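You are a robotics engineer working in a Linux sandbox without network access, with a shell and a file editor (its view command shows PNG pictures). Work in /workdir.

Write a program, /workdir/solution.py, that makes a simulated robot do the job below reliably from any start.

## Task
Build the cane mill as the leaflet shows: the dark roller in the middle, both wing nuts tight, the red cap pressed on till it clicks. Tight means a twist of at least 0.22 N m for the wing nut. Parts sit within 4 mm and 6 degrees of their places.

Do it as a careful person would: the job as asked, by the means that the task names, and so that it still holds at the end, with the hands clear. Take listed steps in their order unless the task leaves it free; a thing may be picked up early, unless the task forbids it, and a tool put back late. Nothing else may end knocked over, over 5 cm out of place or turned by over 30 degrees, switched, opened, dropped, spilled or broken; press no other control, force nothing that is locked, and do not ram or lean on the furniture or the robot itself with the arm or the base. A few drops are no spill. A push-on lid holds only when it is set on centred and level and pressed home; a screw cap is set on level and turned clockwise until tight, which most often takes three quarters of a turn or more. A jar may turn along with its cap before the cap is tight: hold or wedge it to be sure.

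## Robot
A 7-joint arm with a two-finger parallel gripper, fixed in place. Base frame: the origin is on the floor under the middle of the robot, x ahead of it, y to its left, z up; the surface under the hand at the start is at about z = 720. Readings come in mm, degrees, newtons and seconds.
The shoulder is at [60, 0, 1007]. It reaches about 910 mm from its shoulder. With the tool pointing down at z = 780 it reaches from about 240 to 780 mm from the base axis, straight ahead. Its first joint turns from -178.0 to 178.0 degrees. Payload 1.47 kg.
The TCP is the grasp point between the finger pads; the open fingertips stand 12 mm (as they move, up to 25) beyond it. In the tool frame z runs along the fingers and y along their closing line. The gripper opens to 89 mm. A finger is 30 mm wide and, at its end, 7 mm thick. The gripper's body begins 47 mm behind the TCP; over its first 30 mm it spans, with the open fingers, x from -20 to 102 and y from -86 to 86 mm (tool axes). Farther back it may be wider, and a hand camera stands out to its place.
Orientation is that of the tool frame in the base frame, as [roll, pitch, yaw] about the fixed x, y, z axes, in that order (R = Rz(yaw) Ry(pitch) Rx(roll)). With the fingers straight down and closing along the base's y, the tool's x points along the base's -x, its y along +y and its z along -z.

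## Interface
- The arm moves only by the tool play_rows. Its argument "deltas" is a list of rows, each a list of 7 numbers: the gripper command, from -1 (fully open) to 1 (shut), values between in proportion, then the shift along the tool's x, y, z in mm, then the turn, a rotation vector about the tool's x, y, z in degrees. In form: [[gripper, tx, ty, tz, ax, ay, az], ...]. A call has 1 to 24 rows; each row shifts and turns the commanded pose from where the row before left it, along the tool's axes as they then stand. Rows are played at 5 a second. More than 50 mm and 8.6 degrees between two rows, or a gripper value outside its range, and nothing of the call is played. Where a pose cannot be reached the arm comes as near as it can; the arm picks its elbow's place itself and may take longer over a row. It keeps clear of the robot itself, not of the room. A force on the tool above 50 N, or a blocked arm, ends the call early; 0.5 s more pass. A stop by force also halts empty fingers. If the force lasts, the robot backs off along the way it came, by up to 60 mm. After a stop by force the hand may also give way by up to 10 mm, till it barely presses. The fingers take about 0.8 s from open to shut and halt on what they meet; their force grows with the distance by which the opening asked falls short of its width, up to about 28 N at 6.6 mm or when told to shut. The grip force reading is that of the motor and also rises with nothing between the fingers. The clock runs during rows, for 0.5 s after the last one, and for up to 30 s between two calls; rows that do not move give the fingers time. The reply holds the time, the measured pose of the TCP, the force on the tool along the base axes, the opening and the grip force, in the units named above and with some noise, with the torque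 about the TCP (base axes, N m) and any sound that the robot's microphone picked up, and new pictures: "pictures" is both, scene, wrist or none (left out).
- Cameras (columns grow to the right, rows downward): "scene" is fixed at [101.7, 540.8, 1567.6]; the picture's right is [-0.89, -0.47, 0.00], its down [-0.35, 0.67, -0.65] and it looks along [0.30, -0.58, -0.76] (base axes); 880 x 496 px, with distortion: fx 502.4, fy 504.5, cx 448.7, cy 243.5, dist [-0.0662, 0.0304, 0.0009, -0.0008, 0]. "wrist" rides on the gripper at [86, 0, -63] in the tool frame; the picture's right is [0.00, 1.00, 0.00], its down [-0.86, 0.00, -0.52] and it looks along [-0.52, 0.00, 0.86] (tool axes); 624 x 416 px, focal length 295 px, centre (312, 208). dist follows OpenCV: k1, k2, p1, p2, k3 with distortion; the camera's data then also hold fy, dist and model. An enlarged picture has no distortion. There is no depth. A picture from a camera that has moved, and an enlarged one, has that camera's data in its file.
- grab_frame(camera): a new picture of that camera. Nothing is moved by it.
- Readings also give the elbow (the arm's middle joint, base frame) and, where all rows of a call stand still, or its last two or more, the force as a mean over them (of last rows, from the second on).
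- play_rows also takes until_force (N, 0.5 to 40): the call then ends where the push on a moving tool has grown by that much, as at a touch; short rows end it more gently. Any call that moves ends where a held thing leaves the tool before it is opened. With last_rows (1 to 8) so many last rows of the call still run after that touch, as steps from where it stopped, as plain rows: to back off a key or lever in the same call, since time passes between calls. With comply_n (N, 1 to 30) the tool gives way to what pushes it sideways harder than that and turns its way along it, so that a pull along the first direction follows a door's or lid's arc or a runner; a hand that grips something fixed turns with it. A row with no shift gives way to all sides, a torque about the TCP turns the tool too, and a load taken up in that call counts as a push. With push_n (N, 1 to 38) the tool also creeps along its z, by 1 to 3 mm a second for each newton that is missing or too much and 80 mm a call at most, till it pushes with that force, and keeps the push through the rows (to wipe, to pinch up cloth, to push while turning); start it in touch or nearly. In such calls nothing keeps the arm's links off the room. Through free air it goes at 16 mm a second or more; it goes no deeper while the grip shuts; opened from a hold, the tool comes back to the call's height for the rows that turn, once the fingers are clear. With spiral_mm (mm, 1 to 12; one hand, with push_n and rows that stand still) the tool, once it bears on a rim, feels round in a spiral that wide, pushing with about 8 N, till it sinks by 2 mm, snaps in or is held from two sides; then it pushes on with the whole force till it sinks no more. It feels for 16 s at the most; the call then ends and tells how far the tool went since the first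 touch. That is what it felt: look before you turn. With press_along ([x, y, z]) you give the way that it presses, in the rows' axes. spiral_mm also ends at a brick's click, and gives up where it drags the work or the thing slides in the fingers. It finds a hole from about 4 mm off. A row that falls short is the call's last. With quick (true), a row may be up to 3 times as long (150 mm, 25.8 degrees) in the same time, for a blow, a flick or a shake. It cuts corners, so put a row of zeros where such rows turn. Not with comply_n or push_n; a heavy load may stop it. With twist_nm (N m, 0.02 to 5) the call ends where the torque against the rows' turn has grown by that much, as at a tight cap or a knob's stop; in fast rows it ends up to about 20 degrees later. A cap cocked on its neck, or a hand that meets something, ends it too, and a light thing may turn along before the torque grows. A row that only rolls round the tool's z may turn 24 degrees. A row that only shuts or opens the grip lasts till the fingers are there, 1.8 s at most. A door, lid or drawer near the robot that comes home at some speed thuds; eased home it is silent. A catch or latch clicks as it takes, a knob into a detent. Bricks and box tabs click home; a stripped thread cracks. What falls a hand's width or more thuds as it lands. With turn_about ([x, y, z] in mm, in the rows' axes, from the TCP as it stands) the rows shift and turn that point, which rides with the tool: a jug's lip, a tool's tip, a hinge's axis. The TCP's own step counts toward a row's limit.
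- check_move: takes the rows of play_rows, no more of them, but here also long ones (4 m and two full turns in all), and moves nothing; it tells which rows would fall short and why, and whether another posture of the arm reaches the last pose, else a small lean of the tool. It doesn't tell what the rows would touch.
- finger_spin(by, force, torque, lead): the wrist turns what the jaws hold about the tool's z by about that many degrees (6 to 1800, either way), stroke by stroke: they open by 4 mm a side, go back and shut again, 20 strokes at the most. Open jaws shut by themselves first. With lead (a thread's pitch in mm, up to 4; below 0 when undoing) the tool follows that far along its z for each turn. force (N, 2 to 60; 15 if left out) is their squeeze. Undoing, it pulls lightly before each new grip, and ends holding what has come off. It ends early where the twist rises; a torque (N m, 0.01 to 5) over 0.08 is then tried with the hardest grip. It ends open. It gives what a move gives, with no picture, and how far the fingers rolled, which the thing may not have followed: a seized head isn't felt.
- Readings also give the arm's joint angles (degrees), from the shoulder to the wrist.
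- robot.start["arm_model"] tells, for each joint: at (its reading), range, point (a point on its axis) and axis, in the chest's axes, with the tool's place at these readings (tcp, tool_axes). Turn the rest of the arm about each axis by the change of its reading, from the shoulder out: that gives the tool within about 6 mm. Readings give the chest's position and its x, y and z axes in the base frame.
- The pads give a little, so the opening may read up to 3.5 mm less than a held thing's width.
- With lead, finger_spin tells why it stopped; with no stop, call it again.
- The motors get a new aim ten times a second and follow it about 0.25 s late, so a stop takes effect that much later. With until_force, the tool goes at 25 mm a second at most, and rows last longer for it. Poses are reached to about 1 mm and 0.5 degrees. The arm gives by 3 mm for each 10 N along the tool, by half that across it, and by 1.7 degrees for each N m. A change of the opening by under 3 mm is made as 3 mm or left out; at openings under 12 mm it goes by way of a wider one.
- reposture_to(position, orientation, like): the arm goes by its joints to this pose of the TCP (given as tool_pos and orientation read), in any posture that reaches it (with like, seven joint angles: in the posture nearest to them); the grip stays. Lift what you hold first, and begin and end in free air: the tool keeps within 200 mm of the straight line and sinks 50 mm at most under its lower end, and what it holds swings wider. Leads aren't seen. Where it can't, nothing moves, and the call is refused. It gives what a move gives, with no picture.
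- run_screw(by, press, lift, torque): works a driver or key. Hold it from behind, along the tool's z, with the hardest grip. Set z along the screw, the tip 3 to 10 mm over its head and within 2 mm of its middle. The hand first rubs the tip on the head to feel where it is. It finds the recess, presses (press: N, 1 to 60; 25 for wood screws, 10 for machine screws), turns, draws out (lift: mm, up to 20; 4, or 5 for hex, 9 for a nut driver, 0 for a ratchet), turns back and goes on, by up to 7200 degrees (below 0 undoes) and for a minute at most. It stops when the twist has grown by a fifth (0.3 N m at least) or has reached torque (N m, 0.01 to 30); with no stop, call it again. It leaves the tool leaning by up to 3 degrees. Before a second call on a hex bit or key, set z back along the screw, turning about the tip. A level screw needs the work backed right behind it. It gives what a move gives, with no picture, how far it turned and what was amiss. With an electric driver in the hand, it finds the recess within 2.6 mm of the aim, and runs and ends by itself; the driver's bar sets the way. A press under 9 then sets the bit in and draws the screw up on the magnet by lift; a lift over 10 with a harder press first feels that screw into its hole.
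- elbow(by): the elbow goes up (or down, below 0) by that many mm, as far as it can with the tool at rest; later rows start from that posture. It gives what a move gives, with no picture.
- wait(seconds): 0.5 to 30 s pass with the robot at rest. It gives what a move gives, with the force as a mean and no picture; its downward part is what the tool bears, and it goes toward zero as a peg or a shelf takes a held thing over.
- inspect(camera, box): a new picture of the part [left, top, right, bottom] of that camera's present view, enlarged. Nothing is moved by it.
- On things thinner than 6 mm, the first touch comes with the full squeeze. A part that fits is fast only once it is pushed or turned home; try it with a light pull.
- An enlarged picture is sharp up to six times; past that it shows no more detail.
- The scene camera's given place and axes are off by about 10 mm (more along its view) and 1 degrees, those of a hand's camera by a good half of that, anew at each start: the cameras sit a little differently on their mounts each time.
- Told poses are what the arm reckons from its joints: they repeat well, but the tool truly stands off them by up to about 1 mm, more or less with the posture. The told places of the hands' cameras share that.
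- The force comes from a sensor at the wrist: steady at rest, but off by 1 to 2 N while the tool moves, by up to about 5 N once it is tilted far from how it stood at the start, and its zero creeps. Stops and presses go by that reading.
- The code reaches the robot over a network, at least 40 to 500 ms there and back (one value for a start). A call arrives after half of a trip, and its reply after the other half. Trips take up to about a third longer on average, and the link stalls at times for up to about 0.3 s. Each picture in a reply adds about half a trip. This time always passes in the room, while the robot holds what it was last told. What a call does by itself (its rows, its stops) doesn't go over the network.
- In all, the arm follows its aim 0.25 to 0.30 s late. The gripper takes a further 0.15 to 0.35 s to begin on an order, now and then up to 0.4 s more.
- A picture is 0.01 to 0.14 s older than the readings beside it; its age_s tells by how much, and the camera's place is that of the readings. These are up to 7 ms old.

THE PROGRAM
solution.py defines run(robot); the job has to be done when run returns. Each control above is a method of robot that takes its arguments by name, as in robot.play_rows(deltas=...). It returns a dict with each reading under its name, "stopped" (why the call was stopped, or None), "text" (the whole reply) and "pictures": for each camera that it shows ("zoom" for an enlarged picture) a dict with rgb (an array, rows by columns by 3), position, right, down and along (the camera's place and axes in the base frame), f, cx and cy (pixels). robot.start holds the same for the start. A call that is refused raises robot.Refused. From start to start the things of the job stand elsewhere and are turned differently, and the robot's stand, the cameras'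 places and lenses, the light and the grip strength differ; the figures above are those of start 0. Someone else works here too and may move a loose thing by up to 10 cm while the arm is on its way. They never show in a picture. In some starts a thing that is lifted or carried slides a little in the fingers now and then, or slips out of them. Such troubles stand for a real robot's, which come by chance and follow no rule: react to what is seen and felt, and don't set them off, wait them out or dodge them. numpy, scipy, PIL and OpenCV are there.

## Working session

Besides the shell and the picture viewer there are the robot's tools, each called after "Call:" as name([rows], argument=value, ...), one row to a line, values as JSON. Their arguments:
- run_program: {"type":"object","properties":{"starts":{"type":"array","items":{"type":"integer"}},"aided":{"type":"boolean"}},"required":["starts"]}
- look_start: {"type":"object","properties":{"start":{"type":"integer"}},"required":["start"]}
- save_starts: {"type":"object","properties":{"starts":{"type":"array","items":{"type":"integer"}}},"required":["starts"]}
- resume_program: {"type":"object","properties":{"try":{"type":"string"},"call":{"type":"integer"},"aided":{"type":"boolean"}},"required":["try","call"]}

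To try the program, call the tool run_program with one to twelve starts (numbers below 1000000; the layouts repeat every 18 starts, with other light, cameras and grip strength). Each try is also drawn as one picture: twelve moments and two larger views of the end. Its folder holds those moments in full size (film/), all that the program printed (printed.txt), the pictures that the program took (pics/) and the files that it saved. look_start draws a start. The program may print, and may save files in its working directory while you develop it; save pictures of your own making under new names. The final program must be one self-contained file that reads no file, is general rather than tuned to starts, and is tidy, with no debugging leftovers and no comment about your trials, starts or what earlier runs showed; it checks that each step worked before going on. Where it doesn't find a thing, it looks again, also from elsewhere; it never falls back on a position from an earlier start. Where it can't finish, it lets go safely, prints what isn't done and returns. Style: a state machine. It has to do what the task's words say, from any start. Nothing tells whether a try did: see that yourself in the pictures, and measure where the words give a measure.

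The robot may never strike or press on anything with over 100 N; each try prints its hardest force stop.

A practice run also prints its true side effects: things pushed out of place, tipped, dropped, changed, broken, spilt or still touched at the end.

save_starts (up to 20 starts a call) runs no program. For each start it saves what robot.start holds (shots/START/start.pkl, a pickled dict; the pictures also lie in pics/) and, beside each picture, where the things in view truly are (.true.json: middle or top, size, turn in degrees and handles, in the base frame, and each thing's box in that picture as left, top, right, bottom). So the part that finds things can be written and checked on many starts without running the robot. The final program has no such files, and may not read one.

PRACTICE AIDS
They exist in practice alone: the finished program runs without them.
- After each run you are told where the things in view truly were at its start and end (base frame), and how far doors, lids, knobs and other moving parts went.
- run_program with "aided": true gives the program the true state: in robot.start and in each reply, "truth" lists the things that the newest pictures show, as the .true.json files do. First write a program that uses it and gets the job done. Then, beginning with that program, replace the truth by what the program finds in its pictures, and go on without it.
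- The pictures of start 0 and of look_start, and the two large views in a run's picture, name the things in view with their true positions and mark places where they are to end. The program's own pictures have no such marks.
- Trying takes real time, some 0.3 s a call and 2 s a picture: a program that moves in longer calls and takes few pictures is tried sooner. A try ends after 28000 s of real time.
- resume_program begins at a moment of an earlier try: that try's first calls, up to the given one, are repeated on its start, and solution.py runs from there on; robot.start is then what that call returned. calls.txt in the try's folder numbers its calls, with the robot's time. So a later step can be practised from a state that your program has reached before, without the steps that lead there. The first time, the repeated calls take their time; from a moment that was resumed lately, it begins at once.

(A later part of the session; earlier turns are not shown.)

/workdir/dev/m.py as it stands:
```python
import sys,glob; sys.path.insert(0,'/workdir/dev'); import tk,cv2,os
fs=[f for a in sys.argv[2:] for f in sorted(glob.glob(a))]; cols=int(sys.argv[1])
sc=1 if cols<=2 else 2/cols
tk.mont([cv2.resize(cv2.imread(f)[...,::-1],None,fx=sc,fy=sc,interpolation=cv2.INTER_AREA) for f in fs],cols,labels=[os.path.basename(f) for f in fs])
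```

```bash
cd /workdir/dev; awk '{n=$1+0; if(n>0)c=n} c>=455&&c<=540' ../runs/023_start6/log.txt | sed -E 's/ e\[[^]]*\]//; s/ Mz [-0-9.]*//' | cut -c1-170; grep -B3 -A1 REFUSED ../runs/023_start[56]/log.txt | cut -c1-200; python m.py 4 '../runs/023_start6/ov_04[6-9]*nut*' '../runs/023_start6/ov_05*nut*'
```

```text
  455 t894 rows 8r z-30 -> at [481.3 -80.3 915.8] F [0.1 -0.3 -0.4] w 17.70 
455 [1450s] CHECK right upper bush
  456 t896 rows 6r z-81 -> at [481.3 -80.1 996.7] F [0.2 -0.6 -0.5] w 17.70 
  457 t897 rows 2r z0 -> at [481.3 -80.2 996.5] F [0.3 -0.6 -0.4] w 17.70 
  458 fit bush s 0.89 d(tool) [0.2 -0.7 -0.5] rot [0.3 0.3 0.1]
458 [1456s] CHOOSE left wing nut
  plan wing nut [317.3 336. 729.3]@90 build=False g1 hc4.1 c10.7 lean 57/33 spin 113/6 to [343.1 346.7 749.7]
458 [1456s] LOCATE left wing nut
  459 t901 rows 3r z0 -> at [481.3 -80.2 996.5] F [0.2 -0.6 -0.4] w 88.80 
  460 t904 reposture_to -> at [378.7 311.3 992.6] F [0. -0.5 -0.5] w 88.80 
  461 review wing0.78 rack0.91 moved []
  463 t909 reposture_to -> at [308.2 351.6 998.2] F [0. -0.4 -0.5] w 88.80 
  464 t912 rows 8r z88 -> at [308. 350.7 836.8] F [-0.1 0.1 -1.1] w 88.80 
  465 fit wing_nut s 0.78 d(tool) [0.4 0.4 -0.2] rot [-0.3 0.2 0.9]
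  465 fit wing_nut s 0.88 d(tool) [0. -0. 0.] rot [-0. 0. 0.]
465 [1474s] PICK left wing nut
  466 t915 rows 3r z0 -> at [308. 350.7 837.] F [-0.2 -0.1 -0.7] w 58.80 
  467 t916 rows 2r z25 -> at [309.6 351.6 792.4] F [-0.2 -0.3 -0.5] w 58.80 
  468 t919 rows 7r z24 {uf: 8} -> at [309.2 350.8 747.1] F [0.1 0.1 -0.6] w 58.80 
  469 t922 rows 3r z0 -> at [309.2 350.9 747.] F [-0.1 0.1 -0.5] w 43.50 
  470 t924 rows 10r z-137 -> part [-156.9 354.9 262.1] yaw -149.6 tilt 90.1 F [-0.4 -0.2 -1.1] w 43.50 
470 [1492s] SET_DOWN left wing nut
  471 t929 reposture_to -> part [-150.1 363.4 252.5] yaw -44.8 tilt 0.2 F [0.2 -0.9 -0.7] w 43.50 
  472 t931 rows 9r z195 -> part [-150.1 363.6 20.2] yaw -44.9 tilt 0.2 F [0.5 -0.6 -1.2] w 43.50 
  473 fit wing_nut s 0.93 d(tool) [0.7 0.3 -0.6] rot [-0.2 0.4 0.2]
  474 t933 rows 1r z11 -> part [-150.1 363.6 8.] yaw -44.9 tilt 0.2 F [0.5 -0.7 -0.4] w 43.50 
  475 t935 rows 7r z9 {uf: 5} -> part [-149.9 363.4 1.4] yaw -44.9 tilt 0.2 F [0. -0.9 0.2] w 43.50 @4: touch
  476 t937 rows 3r z0 -> at [343.2 346.8 750.5] F [0.2 -0.8 -0.] w 49.50 
  477 t940 rows 10r z-210 -> at [342.9 346.1 1001.2] F [0.2 -0.9 -0.1] w 49.50 
477 [1516s] CHOOSE left wing nut
  plan wing nut [330.9 334.4 733.6]@0 build=True g0 hc0.0 c0.2 lean 0/0 spin -84/-5 to [480.7 76.8 890.9]
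477 [1516s] LOCATE left wing nut
  478 t942 rows 3r z0 -> at [342.9 346.2 1001.3] F [0.2 -0.7 -0.2] w 88.80 
  479 t944 reposture_to -> at [390.9 307.5 992.8] F [-0.2 -0.2 -0.4] w 88.80 
  480 review wing0.83 rack0.83 moved []
  482 t948 reposture_to -> at [330.7 334.7 997.] F [0. -0.2 0.] w 88.80 
  483 t950 rows 7r z146 -> at [330.8 334.3 850.4] F [0.3 0. -0.7] w 88.80 
  484 fit wing_nut s 0.72 d(tool) [0.5 0.4 0.1] rot [0.1 0. -0.1]
  484 fit wing_nut s 0.81 d(tool) [0. -0.2 -0.] rot [-0. 0. -0.]
484 [1530s] PICK left wing nut
  485 t953 rows 3r z0 -> at [330.8 334.3 850.7] F [0.1 -0.2 -0.3] w 20.70 
  486 t955 rows 2r z45 -> at [330.9 334.1 805.1] F [0.1 -0.1 -0.3] w 20.70 
  487 t958 rows 7r z45 {uf: 8} -> at [331.3 334.3 760.4] F [0.2 -0.1 -0.3] w 20.70 
  488 t960 rows 3r z0 -> at [331.3 334.3 760.5] F [0.2 -0.2 -0.3] w 5.10 
  489 t963 rows 10r z-251 -> part [-149.2 363.2 253.3] yaw -45.0 tilt 0.1 F [0. -0.4 -0.6] w 4.80 
489 [1548s] SEAT left wing nut
  490 t965 reposture_to -> part [-10.4 150.4 253.3] yaw -145.7 tilt 0.1 F [1.3 -3.5 -0.6] w 0.00 heard: thud | stopped: the held thing left the tool
490 TROUBLE in seat: a move over the table was stopped (the held thing left the tool; the commanded pose is now the measured one)
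490 [1552s] RECOVER left wing nut
490 [1552s] SEARCH left wing nut
  491 t968 rows 3r z0 -> at [469.4 125.3 1012.3] F [-0.1 -0.2 -0.1] w 88.80 
  492 t970 reposture_to -> at [362.3 218. 993.2] F [-0.4 0.3 -0.7] w 88.80 
  495 t974 reposture_to -> at [535.4 140.1 992.9] F [-0.1 0. -0.1] w 88.80 
  498 t978 reposture_to -> at [431.8 -18.6 992.3] F [-0.4 0.3 -0.7] w 88.80 
  500 review red_0.69 wing0.82 rack0.88 moved []
  found [wing nut [737.6 582.8 732.1]@0] missing []
500 [1573s] CHOOSE left wing nut
  plan wing nut [348.3 -4.6 729.3]@90 build=False g1 hc2.0 c3.2 lean 0/0 spin -92/-69 to [332.4 253.9 746.]
500 [1591s] LOCATE left wing nut
  501 t1002 reposture_to -> at [366.8 59.2 993.] F [0.1 -0.1 -0.6] w 88.80 
  502 review wing0.80 gear0.88 stra0.95 moved []
  504 t1007 reposture_to -> at [360.4 2.5 997.5] F [0. -0.3 -0.3] w 88.80 
  505 t1010 rows 8r z161 -> at [347.6 2.3 835.7] F [0.5 -0.3 -0.7] w 88.80 
  506 fit wing_nut s 0.80 d(tool) [0.1 1.2 0.] rot [0.1 0.1 -0.2]
  506 fit wing_nut s 0.83 d(tool) [-0.2 0.1 -0.] rot [-0. -0. 0.1]
506 [1627s] PICK left wing nut
  507 t1013 rows 3r z0 -> at [347.6 2.3 835.8] F [0.1 -0.3 -0.2] w 58.80 
  508 t1014 rows 2r z45 -> at [348.1 0.8 791.3] F [0. -0.3 -0.3] w 58.80 
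  509 t1017 rows 7r z45 {uf: 8} -> at [348.5 0.9 746.] F [0. -0.2 -0.4] w 58.80 
  510 t1019 rows 3r z0 -> at [348.5 0.9 746.2] F [0.1 -0.2 -0.3] w 43.50 
  511 t1022 rows 10r z-252 -> part [-119.7 10.8 262.1] yaw 2.5 tilt 89.9 F [0. -0.4 -1.] w 43.50 
511 [1643s] SET_DOWN left wing nut
  512 t1024 reposture_to -> part [-141.8 266. 262.1] yaw 22.0 tilt 89.9 F [0.2 -0.3 -0.7] w 43.50 
  513 t1027 rows 9r z233 -> part [-141.5 265.5 29.4] yaw 22.0 tilt 90.0 F [0.5 -0.2 -1.1] w 43.50 
  514 fit wing_nut s 0.88 d(tool) [0.2 0.4 -0.6] rot [-0.1 -0.4 0.4]
  515 t1029 rows 1r z13 -> part [-140.4 265.3 17.4] yaw 22.2 tilt 90.0 F [-0.1 -0.2 -0.5] w 43.50 
  516 t1030 rows 7r z11 {uf: 5} -> part [-140.6 265.5 10.8] yaw 22.2 tilt 90.0 F [0.1 -0.2 0.] w 43.50 @4: touch
  517 t1032 rows 3r z0 -> at [333.1 253.8 746.3] F [0.2 -0.3 -0.2] w 50.40 
  518 t1035 rows 10r z-251 -> at [333.1 253.8 997.2] F [0.1 -0.2 -0.3] w 50.40 
518 [1664s] CHOOSE left wing nut
  plan wing nut [335.5 247.7 730.8]@90 build=False g1 hc4.1 c10.8 lean 57/33 spin 112/-3 to [347.5 260.1 749.7]
518 [1665s] LOCATE left wing nut
  519 t1038 rows 3r z0 -> at [333.1 253.8 997.] F [0.2 -0.3 -0.3] w 88.80 
  520 t1041 reposture_to -> at [306. 306.6 992.2] F [-0.2 0.2 -0.5] w 88.80 
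  521 review wing0.81 rack0.95 moved []
  523 t1046 reposture_to -> at [329.2 264.4 998.5] F [-0.1 -0.1 -0.6] w 88.80 
  524 t1048 rows 7r z87 -> at [329.4 263.7 839.] F [0.2 0.1 -1.2] w 88.80 
  525 fit wing_nut s 0.74 d(tool) [3.6 0.8 1.4] rot [-0.2 -0.2 0.5]
  525 fit wing_nut s 0.78 d(tool) [-0.1 0.1 -0.1] rot [-0.2 -0. 0.2]
525 [1684s] PICK left wing nut
  526 t1051 rows 3r z0 -> at [329.3 263.8 839.1] F [0.1 -0.1 -0.6] w 58.80 
  527 t1053 rows 2r z24 -> at [332.6 265.8 793.3] F [0.2 -0.2 -0.8] w 58.80 
  528 t1056 rows 7r z24 {uf: 8} -> at [332.7 266.2 748.7] F [0.1 -0.3 -0.3] w 58.80 
  529 t1058 rows 3r z0 -> at [332.5 266.1 748.9] F [-0.1 -0.4 -0.2] w 42.90 
  530 t1061 rows 10r z-137 -> part [-137.4 267. 262.1] yaw -158.8 tilt 90.1 F [0.1 -0.2 -0.9] w 42.90 
530 [1699s] SET_DOWN left wing nut
  531 t1065 reposture_to -> part [-145.7 276.1 252.7] yaw -44.8 tilt 0.1 F [0.3 -0.6 -0.7] w 42.90 
  532 t1068 rows 9r z195 -> part [-146.1 276. 19.9] yaw -44.9 tilt 0.1 F [0.6 -0.7 -1.3] w 42.90 
  533 fit wing_nut s 0.74 d(tool) [0.8 0.1 -0.1] rot [0.2 -0.1 -0.1]
  534 t1069 rows 1r z10 -> part [-145.3 276.3 8.4] yaw -44.9 tilt 0.2 F [0.5 -0.7 -0.5] w 42.90 
  535 t1071 rows 7r z9 {uf: 5} -> part [-145.3 276.8 1.4] yaw -45.0 tilt 0.4 F [-0.1 -0.4 0.1] w 25.50 @5: touch
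535 TROUBLE in set_down: the wing nut left the hand
535 [1718s] RECOVER left wing nut
  536 t1074 rows 10r z-210 -> at [348.7 260. 1001.4] F [0.4 -0.5 -0.6] w 4.80 
536 [1723s] SEARCH left wing nut
  537 t1076 rows 3r z0 -> at [348.7 260. 1000.9] F [0.4 -0.7 -0.3] w 88.80 heard: thud
  538 t1079 reposture_to -> at [222.9 307.8 992.9] F [0.1 0.4 -1.] w 88.80 
../runs/023_start5/log.txt-  plan bush [333.2 -46.1 731.5]@0 build=True g0 hc0.0 c1.9 lean 0/0 spin 5/50 to [528.9 -80.7 791.2]
../runs/023_start5/log.txt-133 [392s] LOCATE right lower bush
../runs/023_start5/log.txt-  134 t230 rows 3r z0 -> at [527.3 21. 969.] e[0.1 -0.2 -0.1] F [-0.1 -0. -0.1] Mz 0.00 w 88.90 
../runs/023_start5/log.txt:135 reposture_to REFUSED it found no way there; nothing moved
../runs/023_start5/log.txt-135 TROUBLE in locate: reposture_to was refused: it found no way there; nothing moved
--
../runs/023_start6/log.txt-60 [178s] CHOOSE strainer
../runs/023_start6/log.txt-  plan strainer [317. -87.2 743.6]@0 build=True g0 hc0.0 c3.2 lean 0/0 spin 54/86 to [431.2 -29.2 786.3]
../runs/023_start6/log.txt-60 [179s] LOCATE strainer
../runs/023_start6/log.txt:61 reposture_to REFUSED it found no way there; nothing moved
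../runs/023_start6/log.txt-61 TROUBLE in locate: reposture_to was refused: it found no way there; nothing moved
```

View /tmp/a.png

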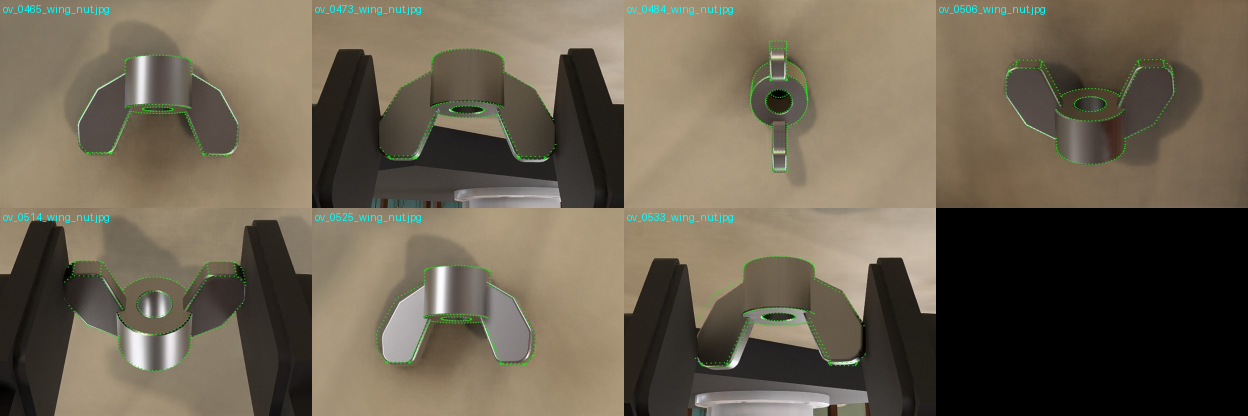

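```bash
cd /workdir/dev; ls; wc -l src/*.py; cat src/10_geometry.py src/20_shapes.py src/25_kinds.py
```

```text
build.py
caltest.py
dbuild.py
exp
f.sh
findtest.py
he0.pkl
m.py
mini.py
mont.py
orth.py
plantest.py
seats.sh
shapefit.py
showv.py
src
survey
tk.py
views0.pkl
views1.pkl
  242 src/10_geometry.py
   98 src/20_shapes.py
  104 src/25_kinds.py
  210 src/30_vision.py
  273 src/35_finding.py
  185 src/40_arm.py
  231 src/45_planning.py
  453 src/50_job.py
 1796 total
import enum
import functools
import itertools
from dataclasses import dataclass

import cv2
import numpy as np
from scipy import ndimage
from scipy.optimize import least_squares
from scipy.spatial import cKDTree
from scipy.spatial.transform import Rotation


class Trouble(Exception):
    """A step did not work out."""


# --------------------------------------------------------------------------------------
# Poses (4 x 4 matrices, mm and degrees) and solid shapes
# --------------------------------------------------------------------------------------

X, Y, UP = np.eye(3)


def wrap(angle, period=360.0):
    return (angle + period / 2) % period - period / 2


def unit(v):
    v = np.asarray(v, float)
    return v / np.maximum(np.linalg.norm(v, axis=-1, keepdims=True), 1e-9)


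def heading(v):
    return float(np.degrees(np.arctan2(v[1], v[0])))


def angle_between(a, b):
    return float(np.degrees(np.arccos(np.clip(unit(a) @ unit(b), -1, 1))))


def turn(rotvec):
    return Rotation.from_rotvec(np.asarray(rotvec, float), degrees=True).as_matrix()


def turn_of(R):
    return Rotation.from_matrix(R).as_rotvec(degrees=True)


def pose(p=(0, 0, 0), R=None, yaw=0.0):
    T = np.eye(4)
    T[:3, :3] = turn(UP * yaw) if R is None else R
    T[:3, 3] = p
    return T


def inverse(T):
    return pose(-T[:3, :3].T @ T[:3, 3], T[:3, :3].T)


def apply(T, points):
    return np.asarray(points, float) @ T[:3, :3].T + T[:3, 3]


def shifted(T, by):
    return pose(T[:3, 3] + by, T[:3, :3])


def turned(T, rotvec, about):
    """The pose T turned about a point, both given in T's parent frame."""
    R = turn(rotvec)
    return pose(about + R @ (T[:3, 3] - about), R @ T[:3, :3])


def circle(r, x=0.0, y=0.0, sides=32):
    a = np.arange(sides) * 2 * np.pi / sides
    return np.c_[x + r * np.cos(a), y + r * np.sin(a)]


def rect(x0, x1, y0, y1):
    (x0, x1), (y0, y1) = sorted((x0, x1)), sorted((y0, y1))
    return np.array([[x0, y0], [x1, y0], [x1, y1], [x0, y1]], float)


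def square(side):
    return rect(-side / 2, side / 2, -side / 2, side / 2)


def side_normals(outline):
    d = unit(np.roll(outline, -1, 0) - outline)
    return np.c_[d[:, 1], -d[:, 0], np.zeros(len(d))]


class Solid:
    """A convex, anticlockwise outline drawn out along z, with or without a through hole."""

    def __init__(self, outline, z0, z1, paint, hole=None, frame=np.eye(4)):
        self.outline, self.z0, self.z1 = np.asarray(outline, float), z0, z1
        self.paint, self.hole, self.frame = paint, hole, frame
        self.corners = apply(frame, [(*p, z) for z in (z0, z1) for p in self.outline])
        self.faces = self._planes(self.outline, [(0, 0, 1, z1), (0, 0, -1, -z0)])
        self.hole_faces = None if hole is None else self._planes(hole, [])

    def _planes(self, outline, ends):
        n = side_normals(outline)
        planes = np.array([*np.c_[n, np.sum(n[:, :2] * outline, 1)], *ends])
        n = planes[:, :3] @ self.frame[:3, :3].T
        return n, planes[:, 3] + n @ self.frame[:3, 3]

    def edges(self, spacing):
        """Samples on the edges: rows of point, direction, both faces' normals, sharpness."""
        rows = []
        for outline, sign in ((self.outline, 1), (self.hole, -1)):
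            if outline is None:
                continue
            normals, sharp = sign * side_normals(outline), len(outline) < 12
            for i, (a, b) in enumerate(zip(outline, np.roll(outline, -1, 0))):
                lines = [((*a, self.z1), (*b, self.z1), UP, True),
                         ((*a, self.z0), (*b, self.z0), -UP, True)]
                if sign > 0:
                    lines.append(((*a, self.z0), (*a, self.z1), normals[i - 1], sharp))
                for start, end, other, is_sharp in lines:
                    run = np.subtract(end, start)
                    count = max(1, int(round(np.linalg.norm(run) / spacing)))
                    for t in (np.arange(count) + 0.5) / count:
                        rows.append([*(start + t * run), *unit(run), *normals[i], *other, is_sharp])
        rows = np.array(rows, float)
        for k in range(0, 12, 3):
            rows[:, k:k + 3] = rows[:, k:k + 3] @ self.frame[:3, :3].T
        rows[:, :3] += self.frame[:3, 3]
        return rows

    def blocks(self, points, eye):
        """Which of the points this solid hides from the eye."""
        rays = unit(eye - points)

        def span(normals, offsets):
            rate = rays @ normals.T
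            rate[np.abs(rate) < 1e-9] = 1e-9
            t = (offsets - points @ normals.T) / rate
            return np.where(rate < 0, t, -1e9).max(1), np.where(rate > 0, t, 1e9).min(1)

        enter, leave = span(*self.faces)
        enter = np.maximum(enter, 0.0)
        leave = np.minimum(leave, np.linalg.norm(eye - points, axis=1))
        through = leave - enter
        if self.hole is not None:
            h0, h1 = span(*self.hole_faces)
            through -= np.maximum(0.0, np.minimum(leave, h1) - np.maximum(enter, h0))
        return through > 0.8

    def distance(self, points):
        """Distance of the points from the solid with its hole filled; below 0 inside."""
        d = points @ self.faces[0].T - self.faces[1]
        side, end = d[:, :-2].max(1), d[:, -2:].max(1)
        return np.where((side > 0) & (end > 0), np.hypot(side, end), np.maximum(side, end))


def box(x0, x1, y0, y1, z0, z1, paint):
    return Solid(rect(x0, x1, y0, y1), z0, z1, paint)


def disc(r, z0, z1, paint, bore=None, x=0.0, y=0.0):
    return Solid(circle(r, x, y), z0, z1, paint, None if bore is None else circle(bore, x, y))


class Shape:
    """A rigid thing made of solids."""

    def __init__(self, solids, spacing=2.0):
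        self.solids, self.spacing = solids, spacing
        self.corners = np.vstack([s.corners for s in solids])
        self.middle = (self.corners.min(0) + self.corners.max(0)) / 2
        self.radius = float(np.linalg.norm(self.corners - self.middle, axis=1).max())

    def edges(self):
        """The solids' edge samples, less those that lie in a joint between two solids."""
        rows = np.vstack([s.edges(self.spacing) for s in self.solids])
        p, n1, n2 = rows[:, :3], rows[:, 6:9], rows[:, 9:12]
        free = [self.distance(p + 0.3 * (a * n1 + b * n2), holes=True) > 0
                for a, b in ((1, 1), (1, -1), (-1, 1))]
        seam = free[0] & (free[1] != free[2]) | ~free[0] & ~free[1] & ~free[2]
        return rows[~seam | (rows[:, 12] == 0) & free[0]]

    def samples(self):
        """Points a few mm apart on the edges."""
        points = self.edges[:, :3]
        return points[np.unique(np.round(points / 3.5), axis=0, return_index=True)[1]]

    def nearest(self, points, most):
        """The least distance of the points from the shape, counted up to most."""
        half = np.ptp(self.corners, axis=0) / 2
        points = points[np.all(np.abs(points - self.middle) < half + most, axis=1)]
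        return min(most, self.distance(points).min()) if len(points) else most

    def distance(self, points, holes=False):
        nearest = np.full(len(points), 1e9)
        for s in self.solids:
            d = s.distance(points)
            if holes and s.hole is not None:
                d = np.maximum(d, -(points @ s.hole_faces[0].T - s.hole_faces[1]).max(1))
            nearest = np.minimum(nearest, d)
        return nearest

    def hides(self, points, eye):
        rays = unit(eye - points)
        near = np.linalg.norm(np.cross(self.middle - points, rays), axis=1) < self.radius
        hidden = np.zeros(len(points), bool)
        for s in self.solids:
            todo = np.flatnonzero(near & ~hidden)
            if not len(todo):
                break
            hidden[todo] = s.blocks(points[todo], eye)
        return hidden

    def seen_edges(self, eye):
        """Indices of the edge samples that show from the eye (in the shape's own frame)."""
        e = self.edges
        rays = eye - e[:, :3]
        a, b = np.sum(rays * e[:, 6:9], 1) > 0, np.sum(rays * e[:, 9:12], 1) > 0
        index = np.flatnonzero(np.where(e[:, 12] > 0, a | b, a != b))
        lifted = e[index, :3] + 0.1 * (e[index, 6:9] + e[index, 9:12])
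        return index[~self.hides(lifted, eye)]


def gap(a, b, most):
    """The distance between two bodies, each a (shape, pose), counted up to most."""
    (first, second), T = (a[0], b[0]), inverse(b[1]) @ a[1]
    if np.linalg.norm(apply(T, first.middle) - second.middle) > first.radius + second.radius + most:
        return most
    return min(second.nearest(apply(T, first.samples), most),
               first.nearest(apply(inverse(T), second.samples), most))


def heights(body):
    """The lowest and the highest level of a body."""
    z = apply(body[1], body[0].corners)[:, 2]
    return z.min(), z.max()


# --------------------------------------------------------------------------------------
# The kit, the hand and what else stands on the table
# --------------------------------------------------------------------------------------

TABLE = 720.0
SOCKET_PITCH, STUD_Y, SLOT_X, RACK_PITCH = 51.0, 106.0, -49.5, 78.0
FLOOR, BOSS = 25.7, 44.7        # the levels of the base's tray and of the bosses in it
SIDES = (1, -1)


def base_shape():
    """x points away from the spout, y along the row of sockets."""
    solids = [box(-62, 62, -150, 150, 0, 12.5, "plate"), box(-52, 52, -130, 130, 12.5, FLOOR, "red"),
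              box(47, 52, -130, 130, FLOOR, 40.7, "red"), box(-87, -52, -22, 22, 22.7, FLOOR, "red")]
    solids += [disc(18, FLOOR, BOSS, "red", bore=11, y=k * SOCKET_PITCH) for k in (-1, 0, 1)]
    for s in SIDES:
        solids += [box(-52, 47, s * 125, s * 130, FLOOR, 40.7, "red"),
                   box(-52, -47, s * 28, s * 125, FLOOR, 40.7, "red"),
                   box(-87, -57.9, s * 18, s * 22, FLOOR, 34.7, "red"),
                   box(SLOT_X - 8.4, SLOT_X + 8.4, s * 22.8, s * 28, FLOOR, 46.7, "red"),
                   box(SLOT_X - 8.4, SLOT_X - 2.6, s * 18, s * 22.8, FLOOR, 46.7, "red"),
                   box(SLOT_X + 2.6, SLOT_X + 8.4, s * 18, s * 22.8, FLOOR, 46.7, "red"),
                   disc(14, FLOOR, BOSS, "red", y=s * STUD_Y), disc(4, BOSS, 142.7, "steel", y=s * STUD_Y)]
    return Shape(solids)


def roller_shape(paint, square_top, pin_top=None):
    solids = [disc(24, 22, 82, paint), disc(7, 0, 22, "steel"), disc(7, 82, 107, "steel"),
              Solid(square(9.6), 107, square_top, "steel")]
    return Shape(solids + ([disc(3.4, square_top, pin_top, "steel")] if pin_top else []), 1.5)


def beam_shape():
    return Shape([disc(21, 0, 12, "red", bore=11, x=k * SOCKET_PITCH) for k in (-1, 0, 1)]
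                 + [disc(15, 0, 12, "red", bore=4.5, x=s * STUD_Y) for s in SIDES]
                 + [box(s * a, s * b, -13.7, 13.7, 0, 12, "red")
                    for s in SIDES for a, b in ((15, 36), (66, 100))])


def gear_shape():
    tooth = [(18.9, -3.5), (25, -2.7), (28.7, -1.2), (28.7, 1.2), (25, 2.7), (18.9, 3.5)]
    return Shape([Solid(circle(19.9), 0, 11.6, "yellow", square(10.2)),
                  Solid(circle(13.4), 11.6, 22, "yellow", square(10.2))]
                 + [Solid(tooth, 0, 11.6, "yellow", frame=pose(yaw=30 * k)) for k in range(12)], 1.5)


def nut_shape():
    wing = [(7, 2.6), (16.6, 7.8), (21.6, 17), (21, 22), (18.7, 24.3), (12.4, 24.2), (7, 12.4)]
    return Shape([disc(9.3, 0, 12.8, "steel", bore=4.2)]
                 + [Solid(wing, -2.5, 2.5, "steel", frame=pose(yaw=a) @ pose(R=turn(X * 90)))
                    for a in (0, 180)], 1.0)


BASE, BEAM, GEAR, NUT = base_shape(), beam_shape(), gear_shape(), nut_shape()
KING, PALE = roller_shape("dark", 145, 156), roller_shape("wood", 132)
BUSH = Shape([disc(15.9, 14.4, 23, "brass", bore=7.9), disc(10.2, 0, 14.4, "brass", bore=7.3)], 1.2)
PILLAR = Shape([disc(12.4, 0, 75, "black", bore=5.0)], 1.5)
CAP = Shape([disc(10.3, 0, 12.5, "red")], 1.0)
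STRAINER = Shape([box(-22.5, 22.5, -1.95, 1.95, 0, 38, "steel")], 1.0)
CRANK = Shape([Solid(square(24), 0, 16, "black", square(10.2)), box(12, 82, -8.6, 8.6, 7, 15, "black"),
               disc(11, 0, 16, "black", x=88), disc(10.8, 16, 60, "wood", x=88)], 1.5)
HOLDER = Shape([Solid(rect(-32, 32, -18, 18), 0, 16.3, "wood", rect(-24, 24, -3, 3))])
RACK = Shape([Solid(rect(-35, 35, y - 39 + 2 * (y < 0), y + 39 - 2 * (y > 0)), 0, 28, "wood",
                    circle(7.2, 0, y)) for y in (-RACK_PITCH, 0, RACK_PITCH)], 3.0)
LEAFLET = Shape([Solid(rect(0, 302, -208, 208), -3, 0, "paper", frame=pose((0, 0, 8), turn(Y * -60)))], 6.0)
ROBOT_COLUMN = Shape([disc(70, 500, 1090, "paper", x=60)], 10.0)

NOMINAL_HAND_EYE = pose((86.0, 0.0, -63.7), turn((0, -31.14, 0)) @ turn((0, 0, 90)))


def fingertip(opening):
    """How far the fingertips stand beyond the TCP."""
    return float(np.sqrt(55.0 ** 2 - (opening / 2 - 9.0) ** 2) - 29.9)


@functools.lru_cache(maxsize=64)
def finger_shape(opening, grown=0.0):
    """Both fingers, in the tool's frame."""
    tip, inner = fingertip(opening), opening / 2
    return Shape([solid for s in SIDES for solid in (
        box(-15 - grown, 15 + grown, s * (inner - grown), s * (inner + 7 + grown),
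            tip - 40, tip + grown, "black"),
        box(-9 - grown, 9 + grown, s * (inner + 4), s * (inner + 14 + grown),
            tip - 45, tip - 6, "black"),
        box(-15 - grown, 15 + grown, s * (inner + 2), s * (inner + 36), tip - 70, tip - 38, "black"))])


@functools.lru_cache(maxsize=64)
def hand_shape(opening):
    """The hand behind the fingers: knuckles, palm, body and camera."""
    inner = opening / 2
    knuckles = [box(-8, 8, s * (inner + 2), s * max(inner + 42, 56), -100, fingertip(opening) - 60, "black")
                for s in SIDES]
    return Shape(knuckles + [box(*limits, "black") for limits in (
        (-20, 20, -50, 50, -80, -47), (-38, 38, -50, 50, -160, -80), (-52, -27, -17, 17, -120, -80),
        (72, 106, -16, 16, -85, -50), (30, 85, -8, 8, -115, -70))], 4.0)


@dataclass(frozen=True)
class Grip:
    """Where the pads can take a part: round a point, closing along the part's x or y."""
    at: tuple
    width: float
    bites: tuple            # how far the fingertips may reach past that point, best first
    across: tuple = (0, 1, 0)
    round: bool = False     # whether they may close along any other level line, too


@dataclass(frozen=True, eq=False)
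class Kind:
    name: str
    shape: Shape
    count: int = 1
    period: int = 0         # the turn about its z after which it is the same; 0 if it is round
    rests: tuple = (0,)     # how it may lie, as turns about its x; the usual way first
    grips: tuple = ()       # the first is the one to build it in with


@dataclass(eq=False)
class Thing:
    kind: Kind
    pose: np.ndarray
    built_in: bool = False

    @property
    def body(self):
        return self.kind.shape, self.pose

    @property
    def middle(self):
        return apply(self.pose, self.kind.shape.middle)

    @property
    def tilt(self):
        return angle_between(self.pose[:3, 2], UP)


def roller_kind(name, shape, count):
    return Kind(name, shape, count, 90, (0, 90, 75, 60, 45),
                (Grip((0, 0, 122), 9.6, (13,)), Grip((0, 0, 60), 48, (12, 7), round=True)))


MILL = Kind("base", BASE, period=360)
STAND, SHEET = Kind("rack", RACK, period=180), Kind("leaflet", LEAFLET, period=360)
BLOCK = Kind("strainer holder", HOLDER, period=180)
STRAINERS = Kind("strainer", STRAINER, 1, 180, (0, 90),
                 (Grip((0, 0, 30), 3.9, (14, 8)), Grip((0, 0, 30), 45, (5, 1), (1, 0, 0))))
BUSHES = Kind("bush", BUSH, 6, 0, (0, 180, 90, 68), (Grip((0, 0, 18.7), 31.8, (12.5, 8, 3), round=True),))
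KINGS, PALES = roller_kind("dark roller", KING, 1), roller_kind("pale roller", PALE, 2)
PILLARS = Kind("pillar", PILLAR, 2, 0, (0, 90), (Grip((0, 0, 60), 24.8, (16, 11, 6), round=True),))
BEAMS = Kind("head beam", BEAM, 1, 180, (0,), (Grip((0, 0, 6), 42, (4,)),
                                               *(Grip((s * 51, 0, 6), 42, (4,), round=True) for s in SIDES)))
NUTS = Kind("wing nut", NUT, 2, 180, (90, 0, 180),
            (Grip((0, 0, 19), 5, (4.5,)), Grip((0, 0, 19), 43, (7, 5), (1, 0, 0))))
GEARS = Kind("gear", GEAR, 3, 90, (0, 180),
             (Grip((0, 0, 18), 26.8, (5, 2), round=True), Grip((0, 0, 7), 57.4, (5, 2), round=True)))
CRANKS = Kind("crank", CRANK, 1, 360, (0, 90, -90),
              (Grip((0, 0, 8), 24, (5.5,)), Grip((88, 0, 40), 21.6, (10, 5), round=True)))
CAPS = Kind("red cap", CAP, 1, 0, (0, 90, 180), (Grip((0, 0, 7), 20.6, (4, 2), round=True),))
PARTS = (GEARS, BEAMS, CRANKS, PILLARS, KINGS, PALES, BUSHES, CAPS, STRAINERS, NUTS)


def resting(shape, R, x=0.0, y=0.0, level=TABLE):
    """The pose of a shape that rests on a level, turned by R, with its middle over x, y."""
    middle = R @ shape.middle
    return pose((x - middle[0], y - middle[1], level - (shape.corners @ R[2]).min()), R)


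@dataclass(frozen=True, eq=False)
class Step:
    """A step of the leaflet."""
    name: str
    kind: Kind
    place: np.ndarray       # in the base's frame
    entries: tuple          # the heights over its place at which the part meets a rim or a tip
    caught: float = 0.0     # if it goes over a roller's shaft: the height at which it guides that shaft
    release: float = 0.0    # the height at which the fingers have to let go of it


def leaflet_steps():
    rows = (("middle", 0), ("left", 1), ("right", -1))

    def at(row, z):
        """Neighbouring gears mesh when their squares differ by half a tooth."""
        return pose((0, row * SOCKET_PITCH, z), yaw=15 * abs(row))

    return [
        Step("strainer", STRAINERS, pose((SLOT_X, 0, FLOOR), yaw=90), (21,)),
        *(Step(f"{n} lower bush", BUSHES, at(k, 30.3), (14.4,), release=10) for n, k in rows),
        *(Step(f"{n} roller", PALES if k else KINGS, at(k, 31.8), (22,)) for n, k in rows),
        *(Step(f"{n} pillar", PILLARS, pose((0, k * STUD_Y, BOSS)), (98,)) for n, k in rows[1:]),
        Step("head beam", BEAMS, pose((0, 0, 119.7), yaw=90), (68, 23)),
        *(Step(f"{n} upper bush", BUSHES, at(k, 117.3), (46.4, 21.4, 14.4) if k else (70.4, 59.4, 21.4, 14.4), 30, 10)
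          for n, k in rows),
        *(Step(f"{n} wing nut", NUTS, pose((0, k * STUD_Y, 131.7)), (11,)) for n, k in rows[1:]),
        *(Step(f"{n} gear", GEARS, at(k, 140.3), (23.5, 11.6) if k else (47.5, 36.5), 15)
          for n, k in rows),
        Step("crank", CRANKS, pose((0, 0, 162.3), yaw=180), (25.5, 14.5), 5),
        Step("red cap", CAPS, pose((0, 0, 178.3)), (9.5,)),
    ]
```

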